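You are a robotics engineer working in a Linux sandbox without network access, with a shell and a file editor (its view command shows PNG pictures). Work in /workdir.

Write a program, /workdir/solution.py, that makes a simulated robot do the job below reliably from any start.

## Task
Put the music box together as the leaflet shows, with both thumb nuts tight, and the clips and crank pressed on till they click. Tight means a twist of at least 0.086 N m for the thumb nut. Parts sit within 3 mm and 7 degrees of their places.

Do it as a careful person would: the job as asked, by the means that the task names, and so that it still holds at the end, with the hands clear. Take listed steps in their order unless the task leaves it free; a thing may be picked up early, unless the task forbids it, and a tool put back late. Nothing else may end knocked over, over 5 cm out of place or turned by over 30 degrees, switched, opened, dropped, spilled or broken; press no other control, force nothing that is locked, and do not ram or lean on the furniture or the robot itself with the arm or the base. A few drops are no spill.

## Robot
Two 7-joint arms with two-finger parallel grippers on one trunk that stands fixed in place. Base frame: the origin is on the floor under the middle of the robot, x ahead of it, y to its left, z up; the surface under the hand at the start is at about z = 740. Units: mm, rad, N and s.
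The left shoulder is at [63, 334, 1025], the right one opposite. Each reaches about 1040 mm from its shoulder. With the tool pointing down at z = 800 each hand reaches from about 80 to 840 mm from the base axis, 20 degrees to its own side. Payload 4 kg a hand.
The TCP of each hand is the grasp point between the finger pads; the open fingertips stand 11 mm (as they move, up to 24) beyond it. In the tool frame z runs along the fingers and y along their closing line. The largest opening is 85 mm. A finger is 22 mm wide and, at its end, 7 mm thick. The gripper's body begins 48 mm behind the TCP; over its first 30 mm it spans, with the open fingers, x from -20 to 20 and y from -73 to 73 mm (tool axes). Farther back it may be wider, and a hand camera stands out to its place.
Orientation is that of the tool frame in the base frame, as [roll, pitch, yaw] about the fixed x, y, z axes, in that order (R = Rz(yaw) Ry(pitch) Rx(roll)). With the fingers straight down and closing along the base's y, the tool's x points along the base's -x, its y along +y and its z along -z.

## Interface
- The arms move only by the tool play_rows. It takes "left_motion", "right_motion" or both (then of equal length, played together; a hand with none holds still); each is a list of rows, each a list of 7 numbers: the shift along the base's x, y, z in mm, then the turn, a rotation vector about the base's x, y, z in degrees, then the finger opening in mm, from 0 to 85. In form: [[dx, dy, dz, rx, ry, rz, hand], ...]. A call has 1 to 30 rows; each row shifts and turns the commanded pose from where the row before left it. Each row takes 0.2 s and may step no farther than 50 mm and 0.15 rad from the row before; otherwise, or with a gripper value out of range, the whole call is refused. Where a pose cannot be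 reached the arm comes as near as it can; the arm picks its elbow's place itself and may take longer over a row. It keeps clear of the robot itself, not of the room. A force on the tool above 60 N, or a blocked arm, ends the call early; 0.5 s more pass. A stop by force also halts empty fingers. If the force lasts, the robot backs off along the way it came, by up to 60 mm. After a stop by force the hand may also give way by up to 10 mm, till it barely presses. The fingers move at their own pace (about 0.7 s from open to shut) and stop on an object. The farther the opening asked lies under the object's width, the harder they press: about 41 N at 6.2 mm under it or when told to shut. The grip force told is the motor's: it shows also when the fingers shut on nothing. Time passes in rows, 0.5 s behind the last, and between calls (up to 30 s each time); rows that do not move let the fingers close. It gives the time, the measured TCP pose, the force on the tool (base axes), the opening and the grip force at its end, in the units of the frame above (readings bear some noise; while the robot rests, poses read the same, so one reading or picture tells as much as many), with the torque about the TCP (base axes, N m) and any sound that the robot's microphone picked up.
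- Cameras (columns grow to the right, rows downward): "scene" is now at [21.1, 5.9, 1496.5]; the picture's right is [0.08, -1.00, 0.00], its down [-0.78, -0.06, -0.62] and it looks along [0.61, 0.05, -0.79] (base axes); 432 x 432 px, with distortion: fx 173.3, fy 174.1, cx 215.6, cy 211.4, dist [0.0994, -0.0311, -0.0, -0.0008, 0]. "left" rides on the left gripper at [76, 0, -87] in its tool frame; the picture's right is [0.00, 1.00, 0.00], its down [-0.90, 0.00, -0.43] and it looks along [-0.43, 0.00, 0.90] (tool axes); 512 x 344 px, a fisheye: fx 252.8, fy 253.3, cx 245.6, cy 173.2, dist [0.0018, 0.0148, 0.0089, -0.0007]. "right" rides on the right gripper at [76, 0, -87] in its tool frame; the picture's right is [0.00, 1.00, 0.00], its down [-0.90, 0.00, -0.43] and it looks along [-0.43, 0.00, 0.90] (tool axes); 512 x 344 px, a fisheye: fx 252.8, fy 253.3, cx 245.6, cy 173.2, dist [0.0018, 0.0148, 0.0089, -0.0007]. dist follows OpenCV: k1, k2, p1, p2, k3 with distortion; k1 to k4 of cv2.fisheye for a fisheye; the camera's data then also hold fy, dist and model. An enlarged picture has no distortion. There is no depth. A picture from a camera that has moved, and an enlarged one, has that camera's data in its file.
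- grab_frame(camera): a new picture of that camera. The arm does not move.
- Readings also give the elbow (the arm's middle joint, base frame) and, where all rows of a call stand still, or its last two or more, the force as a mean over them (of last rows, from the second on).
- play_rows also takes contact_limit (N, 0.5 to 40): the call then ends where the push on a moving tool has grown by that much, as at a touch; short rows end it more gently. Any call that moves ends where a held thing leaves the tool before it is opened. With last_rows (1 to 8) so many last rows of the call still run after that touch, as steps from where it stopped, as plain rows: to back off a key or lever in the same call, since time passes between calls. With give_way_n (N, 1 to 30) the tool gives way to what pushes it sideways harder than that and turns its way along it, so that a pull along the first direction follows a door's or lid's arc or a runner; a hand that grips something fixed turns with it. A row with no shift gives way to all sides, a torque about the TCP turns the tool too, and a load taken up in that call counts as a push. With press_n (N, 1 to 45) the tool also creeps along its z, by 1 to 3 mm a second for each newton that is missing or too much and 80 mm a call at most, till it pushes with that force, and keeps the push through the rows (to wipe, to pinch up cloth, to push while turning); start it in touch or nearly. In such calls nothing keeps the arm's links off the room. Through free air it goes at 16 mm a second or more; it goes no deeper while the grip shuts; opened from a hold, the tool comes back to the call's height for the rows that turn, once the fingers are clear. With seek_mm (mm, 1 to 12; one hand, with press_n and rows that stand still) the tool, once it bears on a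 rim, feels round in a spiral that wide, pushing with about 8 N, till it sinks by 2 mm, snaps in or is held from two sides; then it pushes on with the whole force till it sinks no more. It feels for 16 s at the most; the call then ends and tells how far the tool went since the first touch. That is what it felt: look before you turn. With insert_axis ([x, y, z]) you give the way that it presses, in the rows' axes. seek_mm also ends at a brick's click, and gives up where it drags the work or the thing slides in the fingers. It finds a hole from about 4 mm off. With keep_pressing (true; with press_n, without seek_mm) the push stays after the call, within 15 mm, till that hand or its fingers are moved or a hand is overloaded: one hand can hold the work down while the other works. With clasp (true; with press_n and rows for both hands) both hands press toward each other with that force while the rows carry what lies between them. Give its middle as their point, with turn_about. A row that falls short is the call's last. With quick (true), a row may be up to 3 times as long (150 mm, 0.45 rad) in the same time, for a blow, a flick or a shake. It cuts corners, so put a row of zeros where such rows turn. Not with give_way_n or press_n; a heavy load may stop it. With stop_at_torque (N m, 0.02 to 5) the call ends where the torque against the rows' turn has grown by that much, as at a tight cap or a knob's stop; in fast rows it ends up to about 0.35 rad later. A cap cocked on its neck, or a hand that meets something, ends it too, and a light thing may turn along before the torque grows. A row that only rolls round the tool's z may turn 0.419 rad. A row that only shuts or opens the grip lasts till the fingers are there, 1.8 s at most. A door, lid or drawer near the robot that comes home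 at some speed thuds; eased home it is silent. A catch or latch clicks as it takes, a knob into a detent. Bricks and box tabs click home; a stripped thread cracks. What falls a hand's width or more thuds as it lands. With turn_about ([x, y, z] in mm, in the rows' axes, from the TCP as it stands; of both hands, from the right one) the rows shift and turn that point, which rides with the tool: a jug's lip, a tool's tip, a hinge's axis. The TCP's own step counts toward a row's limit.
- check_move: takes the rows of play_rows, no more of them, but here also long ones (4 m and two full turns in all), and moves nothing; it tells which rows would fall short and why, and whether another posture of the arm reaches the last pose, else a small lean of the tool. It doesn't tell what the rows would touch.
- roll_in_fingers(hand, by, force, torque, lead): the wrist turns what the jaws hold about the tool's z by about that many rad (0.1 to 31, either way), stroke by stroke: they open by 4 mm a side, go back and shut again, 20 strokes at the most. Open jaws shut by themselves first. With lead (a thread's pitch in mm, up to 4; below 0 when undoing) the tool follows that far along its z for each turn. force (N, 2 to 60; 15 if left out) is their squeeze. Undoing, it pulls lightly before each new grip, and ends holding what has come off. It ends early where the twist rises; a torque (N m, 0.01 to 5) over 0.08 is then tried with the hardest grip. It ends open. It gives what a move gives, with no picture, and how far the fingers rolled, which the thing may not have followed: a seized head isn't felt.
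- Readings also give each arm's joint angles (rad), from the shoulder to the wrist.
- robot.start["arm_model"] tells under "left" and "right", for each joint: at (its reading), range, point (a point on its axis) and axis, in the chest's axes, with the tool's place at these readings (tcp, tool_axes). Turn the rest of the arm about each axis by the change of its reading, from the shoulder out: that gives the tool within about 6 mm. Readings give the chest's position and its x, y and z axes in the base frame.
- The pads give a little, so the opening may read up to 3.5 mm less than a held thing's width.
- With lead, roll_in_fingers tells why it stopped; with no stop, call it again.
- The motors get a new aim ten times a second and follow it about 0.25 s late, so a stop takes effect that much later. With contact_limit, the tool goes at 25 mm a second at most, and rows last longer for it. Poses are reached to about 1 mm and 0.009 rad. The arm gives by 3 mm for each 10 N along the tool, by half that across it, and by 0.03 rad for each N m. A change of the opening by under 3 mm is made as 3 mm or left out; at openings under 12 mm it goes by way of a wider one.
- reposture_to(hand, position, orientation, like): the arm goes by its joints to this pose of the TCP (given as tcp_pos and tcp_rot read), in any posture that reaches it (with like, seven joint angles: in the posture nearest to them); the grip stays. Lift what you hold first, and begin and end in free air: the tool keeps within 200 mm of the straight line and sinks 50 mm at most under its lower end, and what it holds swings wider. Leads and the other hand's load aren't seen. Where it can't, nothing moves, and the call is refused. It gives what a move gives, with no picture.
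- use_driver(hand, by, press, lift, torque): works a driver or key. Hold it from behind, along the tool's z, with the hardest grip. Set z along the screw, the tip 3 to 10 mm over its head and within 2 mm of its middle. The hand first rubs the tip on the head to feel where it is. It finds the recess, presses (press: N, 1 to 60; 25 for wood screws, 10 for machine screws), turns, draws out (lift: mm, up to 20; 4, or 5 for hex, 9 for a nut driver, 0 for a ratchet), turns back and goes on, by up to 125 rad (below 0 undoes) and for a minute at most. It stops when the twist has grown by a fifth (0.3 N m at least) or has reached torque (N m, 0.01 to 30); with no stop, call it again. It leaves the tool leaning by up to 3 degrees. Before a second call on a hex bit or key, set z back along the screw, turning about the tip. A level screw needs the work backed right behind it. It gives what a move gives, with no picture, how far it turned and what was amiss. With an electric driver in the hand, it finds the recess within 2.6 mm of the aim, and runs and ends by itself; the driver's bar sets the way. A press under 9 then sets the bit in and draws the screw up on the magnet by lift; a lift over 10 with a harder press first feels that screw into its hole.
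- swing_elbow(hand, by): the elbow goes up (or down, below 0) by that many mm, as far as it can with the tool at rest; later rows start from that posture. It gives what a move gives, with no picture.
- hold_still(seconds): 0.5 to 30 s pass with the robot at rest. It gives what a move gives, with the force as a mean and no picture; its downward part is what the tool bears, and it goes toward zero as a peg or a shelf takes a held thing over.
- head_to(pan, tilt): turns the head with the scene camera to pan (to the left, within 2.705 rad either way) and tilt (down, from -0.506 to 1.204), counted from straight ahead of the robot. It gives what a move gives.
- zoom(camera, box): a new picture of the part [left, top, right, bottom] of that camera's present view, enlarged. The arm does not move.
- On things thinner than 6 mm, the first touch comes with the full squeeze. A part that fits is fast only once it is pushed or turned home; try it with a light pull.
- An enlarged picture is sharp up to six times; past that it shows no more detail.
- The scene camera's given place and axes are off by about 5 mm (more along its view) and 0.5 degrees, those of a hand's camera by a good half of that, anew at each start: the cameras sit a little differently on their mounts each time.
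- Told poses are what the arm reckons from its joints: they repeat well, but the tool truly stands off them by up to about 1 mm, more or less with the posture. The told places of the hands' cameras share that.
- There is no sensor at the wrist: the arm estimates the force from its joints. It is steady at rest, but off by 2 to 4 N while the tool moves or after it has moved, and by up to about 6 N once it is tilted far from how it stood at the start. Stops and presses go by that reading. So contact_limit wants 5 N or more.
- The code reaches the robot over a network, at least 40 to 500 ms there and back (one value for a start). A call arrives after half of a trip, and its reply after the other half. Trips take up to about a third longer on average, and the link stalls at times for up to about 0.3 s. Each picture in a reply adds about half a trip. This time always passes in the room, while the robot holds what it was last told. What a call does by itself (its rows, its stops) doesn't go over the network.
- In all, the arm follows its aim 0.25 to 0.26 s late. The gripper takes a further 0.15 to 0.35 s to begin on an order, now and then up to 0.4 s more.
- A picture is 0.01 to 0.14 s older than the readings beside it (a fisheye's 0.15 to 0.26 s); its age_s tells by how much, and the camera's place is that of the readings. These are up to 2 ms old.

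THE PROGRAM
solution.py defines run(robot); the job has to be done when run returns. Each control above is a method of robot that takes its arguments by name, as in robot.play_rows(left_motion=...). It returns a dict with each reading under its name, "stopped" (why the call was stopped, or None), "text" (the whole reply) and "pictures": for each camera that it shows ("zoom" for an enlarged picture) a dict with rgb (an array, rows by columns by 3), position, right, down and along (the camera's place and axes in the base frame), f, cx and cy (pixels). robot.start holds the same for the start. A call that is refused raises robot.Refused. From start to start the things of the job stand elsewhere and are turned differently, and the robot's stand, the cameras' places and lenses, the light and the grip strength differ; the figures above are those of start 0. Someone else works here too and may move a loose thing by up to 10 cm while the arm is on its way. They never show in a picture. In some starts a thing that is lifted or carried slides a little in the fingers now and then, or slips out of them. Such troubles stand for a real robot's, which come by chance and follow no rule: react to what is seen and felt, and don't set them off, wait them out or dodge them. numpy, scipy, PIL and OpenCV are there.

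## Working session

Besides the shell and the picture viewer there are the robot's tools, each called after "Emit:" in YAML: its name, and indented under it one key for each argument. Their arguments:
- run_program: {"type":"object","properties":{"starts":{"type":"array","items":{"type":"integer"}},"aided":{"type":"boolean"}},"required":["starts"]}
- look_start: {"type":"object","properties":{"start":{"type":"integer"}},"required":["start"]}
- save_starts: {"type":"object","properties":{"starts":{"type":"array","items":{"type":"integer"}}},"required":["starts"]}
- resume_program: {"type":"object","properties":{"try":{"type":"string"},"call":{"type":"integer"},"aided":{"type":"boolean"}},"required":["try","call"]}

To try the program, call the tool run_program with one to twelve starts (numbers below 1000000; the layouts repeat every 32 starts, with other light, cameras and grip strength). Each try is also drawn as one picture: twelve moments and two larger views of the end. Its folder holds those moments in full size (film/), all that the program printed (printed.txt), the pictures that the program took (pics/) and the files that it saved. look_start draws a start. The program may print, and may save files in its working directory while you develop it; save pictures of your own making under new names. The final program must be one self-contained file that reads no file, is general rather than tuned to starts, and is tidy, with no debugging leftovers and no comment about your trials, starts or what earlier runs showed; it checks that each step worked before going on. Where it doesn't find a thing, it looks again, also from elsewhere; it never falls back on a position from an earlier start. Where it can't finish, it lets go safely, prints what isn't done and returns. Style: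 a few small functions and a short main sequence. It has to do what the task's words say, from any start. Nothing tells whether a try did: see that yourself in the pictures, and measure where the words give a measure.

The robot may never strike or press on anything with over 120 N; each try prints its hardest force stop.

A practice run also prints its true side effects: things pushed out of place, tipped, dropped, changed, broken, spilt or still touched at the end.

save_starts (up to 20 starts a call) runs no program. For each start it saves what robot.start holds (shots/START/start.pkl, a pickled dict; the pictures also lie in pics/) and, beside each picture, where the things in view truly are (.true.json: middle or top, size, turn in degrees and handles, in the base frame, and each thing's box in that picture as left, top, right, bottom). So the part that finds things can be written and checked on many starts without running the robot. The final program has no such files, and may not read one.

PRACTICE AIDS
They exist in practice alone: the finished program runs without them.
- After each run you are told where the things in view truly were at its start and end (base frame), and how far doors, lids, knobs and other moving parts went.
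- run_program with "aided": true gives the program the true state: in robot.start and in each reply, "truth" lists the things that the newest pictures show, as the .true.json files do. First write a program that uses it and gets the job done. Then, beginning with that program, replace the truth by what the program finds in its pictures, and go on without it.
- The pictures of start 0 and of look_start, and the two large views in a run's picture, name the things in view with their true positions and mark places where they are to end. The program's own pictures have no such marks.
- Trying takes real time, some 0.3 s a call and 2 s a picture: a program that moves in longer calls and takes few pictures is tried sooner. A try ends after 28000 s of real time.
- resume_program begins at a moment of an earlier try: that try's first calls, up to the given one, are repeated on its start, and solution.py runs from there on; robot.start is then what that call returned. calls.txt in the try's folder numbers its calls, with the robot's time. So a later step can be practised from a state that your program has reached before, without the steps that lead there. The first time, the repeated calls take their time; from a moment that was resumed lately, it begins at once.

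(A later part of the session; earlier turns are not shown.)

```bash
cd /workdir && cat src/70_skills.py
```

```text
# ---------------------------------------------------------------- taking and carrying

HOVER = 45
GIVE = 0.15     # how far the arm gives for each newton
PITCH = 1.0     # of the studs' thread
TIGHT = 0.15    # N m, with a margin over what the task asks for


@dataclass(eq=False)
class Hold:
    """A part in a hand."""
    arm: Arm
    part: Part
    grasp: np.ndarray   # the tool's pose in the part's frame
    width: float
    fast: bool = False  # whether the part needs no more than to sit in its seat

    def load(self):
        cloud = self.part.kind.shape.cloud
        return apply(inv(self.grasp), cloud[::len(cloud) // 400 + 1])

    def holds(self):
        """Whether the part is still between the fingers; notes where that puts it."""
        self.part.pose = self.arm.pose @ inv(self.grasp)
        return self.arm.read('finger_gap') > 2 and self.arm.read('grip_force') > 10


def look(bench):
    """Measures how the held part sits in the fingers."""
    hold, kind = bench.hold, bench.hold.part.kind
    if not hold.holds():
        raise Trouble(f'the {kind.name} is not in the fingers')
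    view, = behind([hold.arm.picture(hold.part.middle, kind.shape.radius + 4)], bench.screens(1, hold.part))
    pose, score = in_hand(kind, inv(hold.grasp), view.within(view.tool))
    if score < 0.5:
        raise Trouble(f'the {kind.name} sits badly in the fingers')
    hold.grasp = inv(pose)


def grip(bench, part, arm, grasp, width):
    """Comes down on a part, looks once more and shuts the fingers on it."""
    kind, terrain, tool = part.kind, Terrain(bench.things(part)), part.pose @ grasp
    play = min((7, 5, PLAY), key=lambda play: min(terrain.crowding(raised(tool, [1]), width, play)[0], 10 * play) - play / 100)
    bench.travel(arm, backed(tool, HOVER), width + 2 * play)
    views = behind([arm.picture(part.middle, kind.shape.radius + 8)], bench.screens(-2, part))
    pose, score = match(kind.shape, part.pose, views, (2, 2, 2, 2, 2, 0.8), fine=0.5)
    if score < 0.55 and (not bench.doubt(part) or score < 0.35):
        raise Trouble(f'the {kind.name} is no longer where it was')
    part.pose, part.measured = kind.like(pose, part.pose), False
    arm.glide(backed(part.pose @ grasp, 30))
    if arm.feel(part.pose @ grasp) > 3:
        raise Trouble(f'the fingers do not get down round the {kind.name}')
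    arm.set_gap(0)
    if abs(arm.read('finger_gap') - width) > 4:
        arm.set_gap(max(width, arm.read('finger_gap')) + 2 * PLAY)
        raise Trouble(f'the fingers missed the {kind.name}')
    bench.hold = Hold(arm, part, inv(part.pose) @ arm.pose, width)


def lift(arm):
    arm.feel(backed(arm.pose, 30), 15)


def pick_up(bench):
    """Lifts the gripped part, aslant if it lies on the table under an overhang, and measures how it is held."""
    hold = bench.hold
    shifts = np.multiply.outer((0, 12, 24) if hold.part.middle[2] < 35 else [0], spins(8)[:, :3, 0]).reshape(-1, 3)
    tools = frame(shifts) @ backed(hold.arm.pose, 30)
    room = Terrain(bench.things(hold.part)).room(tools, np.vstack([*hand_points(hold.width, 0), hold.load()]), 2)
    hold.arm.feel(tools[np.argmax(np.minimum(room, 0))], 15)
    look(bench)


def let_go(bench):
    """Opens the fingers, if they hold something, and lifts them clear."""
    hold, bench.hold = bench.hold, None
    if hold:
        hold.holds()
        hold.arm.set_gap(max(hold.width + 2 * PLAY, hold.arm.read('finger_gap') + 3))
        lift(hold.arm)


def set_down(bench, rest):
    hold = bench.hold
    bench.travel(hold.arm, raised(rest, 30) @ hold.grasp)
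    with suppress(Trouble):
        look(bench)
        hold.arm.glide(raised(rest, 20) @ hold.grasp)
    hold.arm.feel(raised(rest, -2) @ hold.grasp)
    let_go(bench)


def unload(bench):
    """Sets the held part down on a free place, or takes note that it has fallen."""
    hold, arm, part = bench.hold, bench.hold.arm, bench.hold.part
    terrain = Terrain(bench.things(part))
    if hold.holds():
        rests = (rests_for(part.kind, terrain, part.pose)[:, None] @ part.kind.twins).reshape(-1, 4, 4)
        tools, bench.offered = raised(rests, 3) @ hold.grasp, None
        set_down(bench, rests[np.argmin(np.minimum(terrain.effort(arm, tools, hold.width), 10 + arm.strain(tools) + tools[:, 2, 2]))])
    else:
        bench.hold, part.pose = None, raised(part.pose, -terrain.room(part.pose, part.kind.shape.cloud, 0))


def draw_out(bench, part):
    """Draws a part, under the shut fingertips, away from what hems it in. If even that can't be, it is sought anew."""
    terrain, cloud = Terrain(bench.things(part)), apply(part.pose, part.kind.shape.cloud)
    ways, level = 35 * spins(16)[:, :3, 0], min(terrain.room(frame(), cloud, 0), 0)
    blocked = sum(terrain.room(frame(share * ways), cloud, 0) < level - 2 for share in (0.3, 0.6, 1))
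    room = sum(np.minimum(terrain.room(frame(ways), cloud, margin), 0) for margin in (12, 26, 40))
    way = ways[np.argmax(room - 300 * blocked - norm((part.middle + ways + 120 * X) * (1, 0.3, 0)) / 3)]
    top = cloud[np.argmax(cloud[:, 2] - norm(cloud - part.middle - way / 20) / 4)]
    arm, tools = bench.nearest_arm(top), touches(top, -Z)
    cost = sum(terrain.effort(arm, frame(shift) @ tools, 0, 0) for shift in (O, way))
    if cost.min() == np.inf:
        return bench.lose(part)
    bench.travel(arm, raised(tools[np.argmin(cost)], 12))
    arm.feel(raised(arm.pose, -15))
    arm.press(-Z, 8, way)
    part.pose = frame(way) @ part.pose


def recover(bench):
    """Gets the hands empty and off the work after a step has gone wrong."""
    for arm in bench.busy:
        lift(arm)
    if bench.hold:
        unload(bench)
    if any(part.measured for part in bench.parts):
        bench.find_case()


# ---------------------------------------------------------------- fitting

@dataclass(eq=False)
class Seat:
    """Where on the case a part belongs."""
    kind: Kind
    pose: np.ndarray
    inward: np.ndarray      # the way that the part goes in
    depth: float            # how far out it first meets its seat
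    short: float            # how far out the hand that brings it leaves off
    fasten: object          # what does the rest
    button: tuple = None    # the point of the part that is pushed on
    asides: tuple = ()      # how far aside further tries are aimed, if it is not to feel round for its way in
    sights: tuple = ()      # points of the case to look at as well, where the seat alone does not show how it stands
    spins: tuple = (0,)     # by how many degrees it may be turned about its z
    slack: float = 2.2      # by how much it may seem to stop short, or go too far, when it is in

    def out(self, distance):
        return frame(np.multiply.outer(distance, -self.inward))

    def goals(self, distance):
        return self.out(distance) @ self.pose @ turn(Z, self.spins)

    def unfit(self, grasps):
        """The cost of grasps for this seat: a nut has to lie on the tool's axis and stand out of the fingers."""
        if self.kind is not NUT:
            return 0
        middle = inv(grasps)[..., :3, 3]
        return (beyond(norm(middle[..., :2]), 0, 2.2) + beyond(norm(grasps[..., :2, 2]), 0, 0.09)
                + beyond(tip_of(22) - middle[..., 2], 5, 7.2))

    def costs(self, bench, terrain):
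        """How hard it is to bring the part in, for each goal, arm and grasp."""
        cost = np.mean([[efforts(bench.arms, terrain, self.kind, bench.case @ goal) for goal in self.goals(distance)]
                        for distance in (self.short, self.depth + 12)], 0).min(1) + self.unfit(grasps_of(self.kind)[0])
        cost[:, [arm.outward * self.inward[1] > 0 for arm in bench.arms]] = np.inf
        return cost + (np.array(self.spins)[:, None, None] / 40) ** 2


@contextmanager
def steadied(bench, worker):
    """Meanwhile the other hand holds the case down, by the clip on its own side."""
    arm, = (arm for arm in bench.arms if arm is not worker)
    terrain = Terrain([*bench.things(), (HAND, worker.pose)])
    tools = touches(apply(bench.case, np.array([*POSTS[arm.outward < 0], 85.5])), -Z)
    tools = tools[arm.outward * tools[:, 1, 2] < -0.45]
    tool = tools[np.argmin(terrain.effort(arm, raised(tools, 8), 0, 0))]
    arm.set_gap(0)
    bench.fixtures.append((HAND, tool))
    try:
        arm.glide(*route(arm, terrain, raised(tool, 8)))
        arm.feel(raised(tool, -3))
        arm.press(-Z, 40)
        arm.press(-Z, 40, GIVE * (arm.base[:3, :3] @ arm.read('force')) * (1, 1, 0), keep_pressing=True)
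        yield
    finally:
        bench.fixtures.pop()
        arm.glide(raised(arm.pose, 30), pace=8)
        arm.glide(frame((0, 150 * arm.outward, 80)) @ arm.pose)
        arm.go_home()


def line_up(bench, seat, end):
    """Brings the held part by sight to 3 mm before its seat, on its way to a pose on the case."""
    hold, arm = bench.hold, bench.hold.arm
    look(bench)
    if seat.unfit(hold.grasp) == np.inf:
        raise Trouble(f'the {seat.kind.name} has slid in the fingers')
    sights = [(end[:3, 3], 110), *((np.array(point), 45) for point in seat.sights)]
    case = bench.sight_case([arm.picture(apply(bench.case, point), radius) for point, radius in sights])
    start = case @ seat.out(seat.depth - seat.short + 3) @ end @ hold.grasp
    if norm((start - arm.pose)[:3, 3]) > 20:
        bench.travel(arm, seat.out(9) @ start)
    arm.glide(start, pace=8)


def feel_in(bench, seat):
    """Feels the lined-up part into its seat, or draws it back again; tells whether it is in."""
    hold, arm = bench.hold, bench.hold.arm
    start, inward, way = arm.pose, bench.case[:3, :3] @ seat.inward, seat.depth - seat.short + 3

    def gone():
        return dot((arm.pose - start)[:3, 3], inward)

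    arm.play(frame((way + seat.slack - 1.2) * inward) @ start, pace=2, pause=2, contact_limit=7)
    for force in (10, 14):
        if gone() < way - seat.slack and hold.holds() and not seat.asides:
            arm.press(inward, force, seek_mm=2.5)
        elif 7 < gone() < way - seat.slack:
            arm.feel(frame((way - gone()) * inward) @ arm.pose, force)
    inside = hold.holds() and gone() > way - seat.slack and norm(np.cross((arm.pose - start)[:3, 3], inward)) < 5.5
    if not inside or gone() > way + seat.slack:
        arm.glide(frame(((way if inside else -2) - gone()) * inward) @ arm.pose, pace=4)
    return inside


def insert(bench, seat, end):
    line_up(bench, seat, end)
    for aside in (O, *(seat.asides or (O, O))):
        line_up(bench, seat, frame(aside) @ end)
        if feel_in(bench, seat):
            return
    raise Trouble(f'the {seat.kind.name} does not go in')


def bear_on(arm, inward, forces):
    """Presses harder and harder till something clicks, and eases off. The last newtons come from the arm's own give."""
    for force in itertools.takewhile(lambda _: not arm.link.clicked, forces):
        arm.press(inward, min(force, 45))
        if force > 45 and not arm.link.clicked:
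            arm.play(frame(2 * GIVE * (force - 45) * inward) @ arm.pose, pace=0.5, pause=3)
    arm.press(inward, 4)


def push(bench, seat, hold, forces):
    """Pushes on a part with the shut fingers."""
    arm, inward, terrain = hold.arm, bench.case[:3, :3] @ seat.inward, Terrain(bench.things())
    here, home = (apply(pose, np.array(seat.button)) for pose in (hold.part.pose, bench.case @ seat.pose))
    tools, out = touches(home, inward), max(dot(home - here, inward), 2.5)
    cost = sum(terrain.effort(arm, frame(-(out + gap) * inward) @ tools, 0, 0) for gap in (5, 10))
    tool = tools[np.argmin(cost + apart(tools, arm.pose) / 150)]
    bench.travel(arm, frame(-(out + 10) * inward) @ tool)
    if arm.feel(frame(6 * inward) @ tool) > 2.5:
        bear_on(arm, inward, forces)
    arm.glide(frame(-20 * inward) @ arm.pose, pace=6)


def leave(bench, seat, hold):
    """For parts that their weight keeps in place."""
    if not bench.hold:
        bench.offered = None
        raise Trouble(f'the {seat.kind.name} does not sit right')
    let_go(bench)


def push_on(bench, seat, hold):
    """Lets a part go and pushes it on with the fingertips till it clicks."""
    let_go(bench)
    if not bench.link.clicked:
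        push(bench, seat, hold, (20, 33, 45, 52))


def press_on(bench, seat, hold):
    """The same, after a first try in the grip, with less force than would make the fingers slide."""
    if bench.hold:
        bear_on(hold.arm, bench.case[:3, :3] @ seat.inward, (16, 24))
    push_on(bench, seat, hold)


def slide_home(bench, seat, hold):
    forces = [12] if bench.hold else [25]
    let_go(bench)
    push(bench, seat, hold, forces)


def screw_down(bench, seat, hold):
    """Turns a nut down its stud till it is tight, after backing it off if this is not the first go."""
    arm, stopped = hold.arm, None
    if not bench.hold:
        grip(bench, hold.part, arm, hold.grasp, hold.width)
        bench.link.call('roll_in_fingers', hand=arm.name, by=-8, lead=-PITCH, force=40)
    for _ in range(3):
        stopped = stopped or bench.link.call('roll_in_fingers', hand=arm.name, by=20, lead=PITCH, torque=TIGHT)['stopped']
    hold.fast = 'torque' in str(stopped)
    let_go(bench)


def sits_home(bench, seat, hold):
    """Looks, from a second side if in doubt, whether a part is all the way in its seat."""
    arm, part, kind, cloud = hold.arm, hold.part, seat.kind, apply(seat.pose, seat.kind.shape.cloud)
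    point = apply(bench.case, cloud[~CASE.contains(cloud)].mean(0))
    for doubt in (np.full(3, 2), 2 + np.abs(seat.inward) * seat.depth / 3):
        views = bench.hand_pictures(point, max(kind.shape.radius + 14, 55), part, arm)
        case = bench.sight_case([*views, arm.picture(apply(bench.case, 45 * Z), 130)])
        home = kind.like(case @ seat.pose, part.pose)
        pose, score = match(kind.shape, home, behind(views, bench.screens(-1, part)), (3, 3, 3, *doubt), fine=0.5)
        part.pose = kind.like(pose, home) if score > 0.5 else home
        shift = (part.pose - home)[:3, 3] @ case[:3, :3]
        in_line = score > 0.5 and norm(np.cross(shift, seat.inward)) < (2 if kind is CLIP else 4.5)
        out = -dot(shift, seat.inward) if in_line else np.inf
        if out < 2.5 and apart(part.pose, home) < (3 if kind in (BLOCK, COMB) else 6):
            return True
        bench.poor_eyes.append(views[0].eye)
    if out > seat.depth - 2:
        bench.offered = None
        raise Trouble(f'the {kind.name} is not in its seat')
    return False


def secure(bench, seat, hold, end=None):
    """Puts a part in, if it is still held, and fastens it; the case is held down against a push from the side."""
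    with nullcontext() if seat.inward[2] else steadied(bench, hold.arm):
        bench.link.clicked = False
        if bench.hold:
            insert(bench, seat, end)
        seat.fasten(bench, seat, hold)


def mount(bench, seat, end):
    """Brings the held part to a pose on the case, and fastens it."""
    hold, arm = bench.hold, bench.hold.arm
    bench.travel(arm, raised(bench.case @ end, 105 - apply(end, seat.kind.shape.cloud)[:, 2].min()) @ hold.grasp)
    bench.offered, bench.link.clicked, hold.fast = hold, False, seat.kind not in (CLIP, CRANK, NUT)
    look(bench)
    bench.sight_case([arm.picture(apply(bench.case, end[:3, 3]), 150)])
    bench.travel(arm, bench.case @ seat.out(seat.depth - seat.short + 12) @ end @ hold.grasp)
    secure(bench, seat, hold, end)


def finish(bench, seat):
    """Works on the part in a seat till it is heard or seen to be home."""
    hold = bench.offered
    for tries in itertools.count():
        home = bench.link.clicked or sits_home(bench, seat, hold)
        if tries == 2 or bench.link.clicked or home and hold.fast:
            break
        bench.clear()
        secure(bench, seat, hold)
    if not home:
        raise Stuck(f'the {seat.kind.name} does not go home')
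    if not bench.link.clicked and not hold.fast:
        print(f'The {seat.kind.name} looks home, but has given no sign that it is fast.')
    bench.offered, hold.part.pose, hold.part.measured, hold.part.fitted = None, bench.case @ seat.pose, True, True
    return hold


def choose(bench, seat):
    """The loose part that lies on the case or else is easiest to bring to a seat, and its next move."""
    loose, options = [part for part in bench.parts if part.kind is seat.kind and not part.fitted], []
    if not loose:
        raise Trouble(f'the {seat.kind.name} is nowhere to be seen')
    for part in [part for part in loose if part.middle[2] > 40] or loose:
        terrain, goals = Terrain(bench.things(part)), bench.case @ seat.goals(seat.short)
        options.append((part, plan(bench.arms, terrain, seat.kind, part.pose, goals, seat.costs(bench, terrain))))
    part, move = min(options, key=lambda option: option[1].cost)
    if move.cost == np.inf:
        if bench.doubt(part):
            draw_out(bench, part)
        raise Trouble(f'no hand can get at the {seat.kind.name} as it lies')
    return part, move


def fill(bench, seat):
    """Takes a part to a seat, by way of rests if it has to be turned over or change hands, and mounts it."""
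    for _ in range(7):
        if bench.offered:
            return finish(bench, seat)
        bench.locate(seat.kind)
        part, move = choose(bench, seat)
        grip(bench, part, move.arm, move.grasp, move.width)
        pick_up(bench)
        if move.last:
            mount(bench, seat, inv(bench.case) @ move.end)
        else:
            set_down(bench, move.end)
    raise Trouble(f'the {seat.kind.name} does not come to lie well')


# ---------------------------------------------------------------- the job

SEATS = [
    Seat(CYLINDER, frame((18, -6, 70)), -Z, 10, 0, leave, slack=7),
    *(Seat(CLIP, frame((*post, 68.5)), -Z, 7.5, 2.5, press_on, (0, 0, 17), tuple(np.outer((-1, 1, 0, -2, 2, 0), 0.6 * X)))
      for post in POSTS),
    Seat(FLYWHEEL, frame((*BUSH, 46)), -Z, 16, 0, leave),
    Seat(BLOCK, frame((-34, -8, 56)), -Z, 36, 0, leave),
    Seat(COMB, frame((-34, -8, 66)), -Z, 16, 5, leave),
    *(Seat(NUT, frame((*stud, 79.5)), -Z, 10, 6, screw_down) for stud in STUDS),
    Seat(DRAWER, frame((-68, 0, 10.4)), X, 66, 31, slide_home, (-18.2, 0, 12),
         tuple(way * side for way in (1, 2) for side in (1.2 * Y, -1.2 * Y, 0.9 * Z, -0.9 * Z)), ((-55, 95, 42), (-55, -95, 42))),
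    Seat(CRANK, frame((18, -112.5, 69.7), np.column_stack([-Z, X, -Y])), Y, 12.5, 2.5, push_on, (0, 0, 17.2),
         tuple(-1.5 * turn(Y, (30, -30, 90, -90, 150, -150))[:, :3, 2]), spins=(0, -15, 15, -30, 30)),
    Seat(COVER, frame(39 * Z), -Z, 50, 0, leave, slack=4)]


def insist(bench, step, *arguments):
    """Does a step; after a mishap it frees the hands and begins that step again."""
    mishap, bench.poor_eyes, bench.doubts = None, [], []
    for _ in range(10):
        try:
            if mishap:
                print(f'Trying again: {mishap}.')
                recover(bench)
            return step(bench, *arguments)
        except Stuck:
            raise
        except Trouble as trouble:
            mishap = trouble
    raise mishap


def survey(bench):
    """Finds the kit, and measures where each of its parts lies."""
    insist(bench, Bench.find_board)
    bench.sort_out(bench.head_pictures(), 0.53)
    for arm in bench.arms:
        insist(bench, Bench.align, arm)
    for kind in KIT:
        insist(bench, Bench.locate, kind)


def press_again(bench, done):
    """After something has popped off: presses on what has clicked before, and strikes off what has left its seat."""
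    bench.link.popped = False
    for seat in [seat for seat in done if seat.kind in (CLIP, CRANK)]:
        try:
            sits_home(bench, seat, done[seat])
            bench.clear()
            secure(bench, seat, done[seat])
        except Trouble:
            part = done.pop(seat).part
            part.fitted = part.measured = False


def run(robot):
    bench, done = Bench(robot), {}
    try:
        survey(bench)
        while seat := next((seat for seat in SEATS if seat not in done), None):
            done[seat] = insist(bench, fill, seat)
            if bench.link.popped:
                press_again(bench, done)
        print('The music box is put together.')
    except Trouble as trouble:
        print(f'Stopped: {trouble}. Not fitted: {", ".join(seat.kind.name for seat in SEATS if seat not in done)}.')
        with suppress(Trouble):
            recover(bench)
    with suppress(Trouble):
        let_go(bench)
        bench.clear()
```

```bash
cd /workdir && cat src/20_parts.py src/60_bench.py
```

```text
# ---------------------------------------------------------------- the kit (x to the back, y to the left, z up)

MAT_Z = 748
POSTS = (18, 50), (18, -62)
STUDS = (-34, 16), (-34, -32)
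BUSH = -26, 69
SLOT = 18, -87.5, 18


def rod(origin, axis, low, high, radius, colour, bevel=0.0):
    ends = [(low, radius - bevel), (low + bevel, radius), (high - bevel, radius), (high, radius - bevel)]
    return Lathe(origin, axis, ends if bevel else ends[1:3], colour)


def mirrored(low, high, axis, *rest):
    """A box and its mirror image."""
    flip = 1 - 2 * AXES[axis]
    return [Box(low, high, *rest), Box(np.minimum(flip * low, flip * high), np.maximum(flip * low, flip * high), *rest)]


def spins(count):
    return turn(Z, np.arange(count) * 360 / count)


def flipped(turns):
    return np.concatenate([turns, turn(X, 180) @ turns])


@dataclass(eq=False)
class Kind:
    """One kind of part."""
    name: str
    shape: Shape
    colour: str             # the colour that it is spotted by
    twins: np.ndarray       # turns about its origin that make no difference
    rests: list             # its directions that may point up when it is set down
    ups: list               # others that may when it is found
    pinches: list           # the ways to take it: middle, closing lines, width
    axis: np.ndarray = None  # what it is round about

    def like(self, pose, other):
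        """Of the poses that look the same as one, that which is turned most like another."""
        pose = (pose @ self.twins)[np.argmin(apart(pose @ self.twins, other))]
        if self.axis is None:
            return pose
        return frame(pose[:3, 3], (tipping(other[:3, :3] @ self.axis, pose[:3, :3] @ self.axis) @ other)[:3, :3])


CASE = Shape([
    Box((-68, -105, 3), (68, 105, 39), 'walnut', 3), Box((-49.9, -85, 37), (49.9, 85, 45.9), 'steel', 0.8),
    Panel((-68, -27.6, 8.4), (-68, 27.6, 32), -X), Panel((-68.3, -94.3, 14.5), (-68.3, -38, 27.3), -X),
    Lathe((*BUSH, 0), 2, [(45.9, 7.85), (62, 7)], 'steel'), Hole((*BUSH, 62), Z, 2.55),
    *(Lathe((*stud, 0), 2, [(45.9, 2.87), (81.2, 2.87), (82, 2.1)], 'steel') for stud in STUDS),
    *(Box((x + a, y - 3.9, 45.9), (x + b, y + 3.9, top), 'steel', 0.5)
      for x, y in POSTS for a, b, top in ((-13, -3.3, 76), (-3.3, 3.3, 67), (3.3, 12.8, 76)))], 3)
BOARD = Shape([
    Box((-205, -420, -8), (115, 420, -0.3), 'pine', 2), Box((-199, -414, -1), (109, 414, 0), 'mat'),
    Box((-155, -205, 0), (-125, -175, 14), 'pine'), rod((-125, -275, 0), 2, 0, 10, 2.8, 'pine'),
    Box((-137, -375, 0), (-87, -335, 3), 'pine'), *(Box((-157, y, 0), (-108, y + 8, 8), 'pine') for y in (194, 218)),
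    *(Box((x, y, 0), (x + 11, y + 8, 28), 'pine') for x in (40, 59) for y in (270, 382))], 5)
LEAFLET = Shape([Box((0, -210.5, 0), (2, 210.5, 301), 'steel')], 5)
CYLINDER = Kind('pin cylinder', Shape([
    rod(O, 1, -119, 64, 2.4, 'steel'), rod(O, 1, -51.5, 51.2, 5.1, 'steel'),
    rod(O, 1, -42.2, 37.9, 15.7, 'brass'), rod(O, 1, 37.9, 42.7, 17.8, 'brass')], 2.5, rough=0.6),
    'brass', turn(Y, np.arange(0, 360, 30)), [Z], [], [((0, y, 0), [X], 31.4) for y in (0, -15, 15)], Y)
CLIP = Kind('bearing clip', Shape([
    Box((-16.7, -6, 7.5), (16.7, 6, 17), 'black', 1), *mirrored((13.2, -6, 0), (16.7, 6, 9), 0, 'black', 0.8)], 1.2),
    'black', spins(2), [Y, Z, -Z, X], [],
    [((0, 0, 9), [X], 33.4), ((3, 0, 11), [Y, -Y], 12), ((0, 0, 12.25), [Z, -Z], 9.5), ((12, 0, 8.5), [Z, -Z], 17)])
FLYWHEEL = Kind('flywheel', Shape([
    Lathe(O, 2, [(0, 1.7), (0.6, 2.35), (24, 2.35)], 'steel'), rod(O, 2, 24, 36, 11, 'red', 1), rod(O, 2, 36, 38, 3, 'red')], 1.2),
    'red', spins(24), [unit(X + 0.37 * Z)], [Z, X, -Z], [((0, 0, 30), [Y], 22), ((8, 0, 30), [Z, -Z], 12), ((0, 0, 10), [Y], 4.7)], Z)
BLOCK = Kind('comb block', Shape([
    Box((-11, -35, -10), (11, 35, 10), 'copper', 0.6), *(Hole(y * Y + 10 * side, side, 3.6) for y in (-24, 24) for side in (Z, -Z))], 2),
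    'copper', flipped(spins(2)), [Z], [X, Y], [(O, [X], 22), (15 * Y, [X], 22), (O, [Y], 70), (O, [Z], 20)])
COMB = Kind('steel comb', Shape([
    Box((-11, -35, 0), (10.8, 35, 6), 'steel', 0.5), Box((10.8, -33.7, 3.2), (33.3, 33.7, 5), 'steel'),
    *(Hole((0, y, z), side, 3.6) for y in (-24, 24) for z, side in ((0, -Z), (6, Z)))], 2),
    'steel', spins(1), [Z, X], [-Z], [((0, 0, 4.3), [Y, -Y], 70), *(((0, y, 3), [Z, -Z], 6) for y in (-24, 0, 24))])
NUT = Kind('thumb nut', Shape([rod(O, 2, -7.5, 7.5, 11.05, 'brass', 1.55), *(Hole(7.5 * side, side, 3.35) for side in (Z, -Z))], 1.2),
           'brass', flipped(spins(18)), [Z], [X, unit(Z + 0.6 * X)], [(O, [Y], 22), (O, [Z], 15)], Z)
DRAWER = Kind('trinket drawer', Shape([
    Box((0, -27, 0), (66, 27, 3), 'pine', 1), *mirrored((0, 24, 3), (66, 27, 22), 1, 'pine', 1),
    *(Box((x, -24, 3), (x + 3, 24, 22), 'pine', 1) for x in (0, 63)), Box((-6.2, -31, -2), (0, 31, 26.3), 'copper', 2),
    Lathe((0, 0, 12), 0, [(-18.2, 4.4), (-16.8, 5.9), (-14.2, 5.9), (-12.2, 3), (-6, 3)], 'brass')], 2.5, faint=0.012),
    'copper', spins(1), [Z, -X], [-Z, Y, -Y],
    [*(((x, 0, 11), [Y, -Y], 54) for x in (16, 28, 45)), *(((20, y, 11), [Z, -Z], 22) for y in (-20, 20)),
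     *(((29.9, y, 11), [X, -X], 72.2) for y in (-20, 20))])
CRANK = Kind('crank', Shape([
    rod(O, 2, 0, 17.2, 7.95, 'brass'), Hole(O, -Z, 3.3), Box((0, -4.8, 12.7), (30, 4.8, 16.6), 'brass', 0.6),
    Lathe((26, 0, 0), 2, [(16.6, 4), (19.8, 6.4), (36, 6.4), (39.2, 4)], 'black')], 1.2),
    'brass', spins(1), [unit(Z - 0.57 * X), Y, -Y], [unit(X + 0.2 * Z), -unit(X + 0.1 * Z), -unit(Z - 0.9 * X), Z],
    [((0, 0, 5), spins(24)[:, :3, 0], 16), ((26, 0, 28), spins(24)[:, :3, 0], 12.8), ((0, 0, 8.6), [Z, -Z], 17.2)])
COVER = Kind('clear cover', Shape([
    Box((-53.8, -88.8, 0), (53.8, 88.8, 61.5), 'glass'),
    Lathe(O, 2, [(61.5, 8.5), (63.5, 5.4), (69.8, 5.4), (72.8, 8.8), (80.4, 8.8), (82, 7.3)], 'brass')], 2.5, faint=0.008),
    'brass', spins(1), [Z], [], [((0, 0, 76.5), spins(24)[:, :3, 0], 17.6)])


# ---------------------------------------------------------------- the gripper (tool axes)

OPEN = 85.0


def tip_of(gap):
    """How far the fingertips stand beyond the TCP."""
    return np.sqrt(57.15 ** 2 - (gap / 2 - 5.2) ** 2) - 32.3


def pads(gap):
    half, tip = gap / 2, tip_of(gap)
    return Shape([*mirrored((-10.85, half, tip - 37.2), (10.85, half + 6.7, tip - 12), 1, 'black'),
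                  *mirrored((-10.85, half, tip - 17), (10.85, half + 6.7, tip), 1, 'black', (0, 4.5, 0))], 1)


def fingers(gap, tip):
    """The pads, and the links behind them."""
    half = gap / 2
    sizes = ((11, 0, 7.5, 38, 0), (7.5, 7, 11, 20, 5), (7.5, 7, 15, 45, 20), (15, 1, 22, 55, 38), (15, 1, 34, 65, 44),
             (20, 0, max(34, 52 - half), 80, 56), (20, 0, max(34, 68 - half), 120, 72))
    return [box for x, inner, outer, back, front in sizes
            for box in mirrored((-x, half + inner, tip - back), (x, half + outer, tip - front), 1, 'black')]


@cache
def hand_points(width, play):
    """Points on the fingers' ends, their links and the rest of the hand, as it shuts on a width from some play a side."""
    solids = fingers(min(width + 2 * play, OPEN), tip_of(width))
    ends, shut = (Shape(boxes, 4).edges[0] for boxes in (solids[:4], fingers(width, tip_of(width))[:2]))
    ends = np.vstack([ends, shut[np.abs(shut[:, 1]) < width / 2 + 1]])
    return ends[ends[:, 2] > tip_of(width) - 30], Shape(solids[4:10], 9).edges[0], Shape(solids[10:] + BODY, 16).cloud


BODY = [Box((-20, -42, -100), (20, 42, -48), 'black'), Box((-56, -20, -122), (-20, 20, -85), 'black'),
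        Box((38, -15, -130), (103, 15, -85), 'black'), Box((38, -45, -175), (85, 45, -138), 'black'),
        rod(O, 2, -220, -100, 39, 'black'), rod(O, 2, -330, -220, 58, 'black')]
HAND = Shape(fingers(50, 20) + BODY, 6)


# ---------------------------------------------------------------- what is known of the table

STEREO = 42
TABLE = np.array([(-290, -600, -2), (260, 600, -2)])
CASE_TOP = np.array([(-75, -110, 46), (90, 110, 46)])
KIT = {CYLINDER: 1, COMB: 1, BLOCK: 1, DRAWER: 1, COVER: 1, FLYWHEEL: 1, CRANK: 1, NUT: 2, CLIP: 2}


@dataclass(eq=False)
class Part:
    kind: Kind
    pose: np.ndarray
    measured: bool = False
    fitted: bool = False

    @property
    def middle(self):
        return apply(self.pose, self.kind.shape.middle)

    def among(self, parts):
        return any(other.kind is self.kind and norm(other.middle - self.middle) < 12 for other in parts)


class Bench:
    def __init__(self, robot):
        self.link = Link(robot)
        self.head, self.arms = Camera(self.link, 'scene'), [Arm(self.link, name) for name in ('left', 'right')]
        self.fixtures, self.parts, self.mistakes, self.last_seen = [(BOARD, frame())], [], [], {}
        self.case, self.busy = frame(), list(self.arms)
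        self.poor_eyes = []     # from where a look has been of no use in this step
        self.doubts = []        # the parts, as they then lay, that a hand has given up on in this step
        self.hold = None        # what a hand holds
        self.offered = None     # what has been brought to its seat, and may be in it

    def things(self, but=None):
        return [(CASE, self.case), *self.fixtures, *((part.kind.shape, part.pose) for part in self.parts if part is not but)]

    def screens(self, margin, but=None):
        return [(shape.opaque, pose, margin) for shape, pose in self.things(but)]

    def nearest_arm(self, point):
        return min(self.arms, key=lambda arm: norm(apply(arm.base, arm.shoulder) - point) - 60 * (arm in self.busy))

    def clear(self, but=None):
        """Sends the arms, or all but one, aside."""
        for arm in self.busy:
            if arm is not but:
                if arm.pose[2, 3] < 150:
                    arm.glide(*route(arm, Terrain(self.things()), arm.home))
                arm.go_home()
        self.busy = [but] if but else []

    def travel(self, arm, tool, gap=0):
        """Takes a hand, with what it holds, over everything to a pose; it arrives with the fingers at a gap."""
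        self.clear(arm)
        part, load = (self.hold.part, [self.hold.load()]) if self.hold else (None, [])
        terrain = Terrain(self.things(part))
        rise = 20 - terrain.room(arm.pose, hand_points(0, 0)[0], 20)
        if gap < arm.gap and rise > 0:
            arm.glide(backed(arm.pose, rise), pace=10)
        arm.raise_elbow()
        arm.set_gap(min(gap, arm.gap))
        arm.glide(*route(arm, terrain, tool, load))
        arm.set_gap(gap)

    def head_pictures(self):
        self.clear()
        sights = apply(inv(self.head.base @ self.head_pose), np.array([(-35, y, 10) for y in (420, 140, -140, -420)]))
        return [self.head.zoom(sight[:2] / sight[2], 0) for sight in sights]

    def hand_pictures(self, point, radius, but=None, arm=None, sides=(-STEREO, STEREO), facing=O):
        """Pictures of a ball of space, from a little apart, and not from where a look has been of no use."""
        arm, views = arm or self.nearest_arm(point), []
        distance = np.clip(1.5 * radius + 130, 235, 380)
        tool = viewpoint(arm, Terrain(self.things()), self.screens(2, but), point, distance, self.poor_eyes, facing)
        for side in sides:
            self.travel(arm, tool @ frame(side * Y), OPEN)
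            views.append(arm.picture(point, radius))
        return views

    def find_board(self):
        """Finds the board with the case, and the leaflet behind it, with the head."""
        self.clear()
        for pan, tilt in ((0, 0.85), (0.4, 0.8), (-0.4, 0.8)):
            self.link.call('head_to', pan=pan, tilt=tilt)
            view = self.head.zoom(np.zeros(2), 0.72)
            self.head_pose = inv(self.head.base) @ view.pose
            case, score = best(spot(CASE, 'walnut', [Z], view, np.array([(300, -700, 0), (1100, 700, 0)])))
            if score > 0.5:
                both = Shape(CASE.solids + BOARD.solids, 5)
                kit, score = best(match(both, levelled(case) @ spin, [view], (0.3, 0.3, 2, 8, 8, 8), 'mat', 2) for spin in spins(2))
            if score > 0.55:
                self.head.base, view.pose = inv(kit) @ self.head.base, inv(kit) @ view.pose
                for arm in self.arms:
                    arm.base = inv(levelled(kit)) @ arm.base
                return self.find_leaflet(view)
        raise Trouble('the case is nowhere to be seen')

    def find_leaflet(self, view):
        finds = spot(LEAFLET, 'steel', [turn(Y, -30)[:3, 2]] * 4, view, np.array([(120, -700, -2), (1200, 700, 0)]))
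        leaflet, score = best(find for find in finds if apply(find[0], LEAFLET.cloud)[:, 0].min() > 100)
        self.fixtures += [(LEAFLET, leaflet)] if score > 0.5 else []

    def align(self, arm):
        """Finds how an arm's camera sits, and where the kit is for that arm."""
        for y in (230, 330, 160):
            self.travel(arm, viewpoint(arm, Terrain(self.things()), [], np.array([-40, y * arm.outward, 0]), 300), OPEN)
            if arm.calibrate():
                views = self.hand_pictures(apply(self.case, 45 * Z), 135, arm=arm)
                case, score = match(CASE, self.case, views, (0.01, 0.01, 1, 7, 7, 2), 'walnut')
                if score > 0.55:
                    arm.base = self.case @ inv(raised(levelled(case), case[2, 3])) @ arm.base
                    return
                self.poor_eyes.append(views[0].eye)
                self.sight_case(views)
        raise Trouble(f'the {arm.name} camera does not show the fingers and the case clearly')

    def sight_case(self, views):
        """Where the case is for the arm that took some pictures. It may slide on the mat, so note is taken of it."""
        views, case, score = behind(views, self.screens(2)[2:]), None, 0.5
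        for turned, shifted, colour in ((0.4, 1.5, None), (4, 15, 'walnut'), (12, 50, 'walnut')):
            if score < 0.62:
                found = match(CASE, self.case, views, (0.3, 0.3, turned, shifted, shifted, 1.5), colour, fine=0.5)
                case, score = best([(case, score + 0.05 * bool(colour)), found])
        if case is None:
            raise Trouble('the case is not to be seen')
        self.move_case(case)
        return raised(case, -case[2, 3] / 2)    # one picture tells its height no better than the mat does

    def find_case(self):
        """Looks at the case afresh, since a mishap may have pushed it far."""
        views = self.hand_pictures(apply(self.case, 45 * Z), 190)
        with suppress(Trouble):
            return self.sight_case(views)
        case, score = best(spot(CASE, 'walnut', [Z], views[0], TABLE + 2 * Z))
        if score > 0.4:
            self.move_case(min(case @ spins(2), key=lambda case: apart(case, self.case)))
        return self.sight_case(views)

    def move_case(self, case):
        for part in (part for part in self.parts if part.fitted):
            part.pose = levelled(case) @ inv(self.case) @ part.pose
        self.case = levelled(case)

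    def doubt(self, part):
        """Takes note that a part has to be measured anew; tells whether that has been done before where it lies."""
        part.measured, again = False, part.among(self.doubts)
        self.doubts.append(copy.copy(part))
        return again

    def missing(self, kind):
        return KIT[kind] - sum(part.kind is kind for part in self.parts)

    def sort_out(self, views, least, areas=(TABLE,)):
        """Takes note of the missing parts that pictures seem to show, the large ones first."""
        for kind in filter(self.missing, KIT):
            finds = [find for view, area in itertools.product(behind(views, self.screens(3)), areas)
                     for find in spot(kind.shape, kind.colour, kind.rests + kind.ups, view, area)]
            for pose, score in sorted(finds, key=lambda find: -find[1]):
                part = Part(kind, pose)
                if score > least and self.missing(kind) and not part.among(self.parts + self.mistakes):
                    self.parts.append(part)

    def inspect(self, part):
        """Measures a part's pose from close by, or strikes it off if it isn't there."""
        kind, pose = part.kind, part.pose
        for _ in range(2):
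            middle = Part(kind, pose).middle
            views = behind(self.hand_pictures(middle, kind.shape.radius + 14, part), self.screens(-2, part))
            pose, score = recognise(kind, pose, views)
            if score < 0.4 or norm(Part(kind, pose).middle - middle) < 10:
                break
        if score < 0.55 or Part(kind, pose).among(other for other in self.parts if other is not part):
            self.lose(part)
            self.mistakes.append(part)
            self.poor_eyes.append(views[0].eye)
        else:
            part.pose, part.measured = self.slot_right(part, pose) if kind is COVER else kind.like(pose, frame()), True

    def slot_right(self, cover, pose):
        """A pose of the cover, turned half round if the other end shows the slot more clearly."""
        def clarity(pose):
            return slot_clarity(pose, *self.hand_pictures(apply(pose, np.array(SLOT)), 45, cover, sides=[0], facing=-pose[:3, 1]))

        cover.pose = pose
        return max(pose @ spins(2), key=clarity)

    def lose(self, part):
        self.parts.remove(part)
        self.last_seen[part.kind] = part.middle * (1, 1, 0)

    def searches(self, kind):
        """Yields pictures, ever more thorough ones, with the least score that counts in them and where to look."""
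        if kind in self.last_seen:
            yield self.hand_pictures(self.last_seen[kind], 160), 0.55, (TABLE, CASE_TOP)
        yield self.head_pictures(), 0.45, (TABLE,)
        for y, x in itertools.product((0, 220, 440, -220, -440), (-150, 90)):
            yield self.hand_pictures(np.array([x, y, 0]), 180, sides=[0]), 0.5, (TABLE, CASE_TOP)

    def locate(self, kind):
        """Looks till all parts of a kind are found and measured, or there's nowhere left to look."""
        searches, pictures, self.mistakes = self.searches(kind), None, []
        while True:
            unsure = [part for part in self.parts if part.kind is kind and not part.measured]
            for part in unsure:
                self.inspect(part)
            if not self.missing(kind):
                return
            pictures = pictures if pictures and unsure else next(searches, None)
            if not pictures:
                return
            self.sort_out(*pictures)
```

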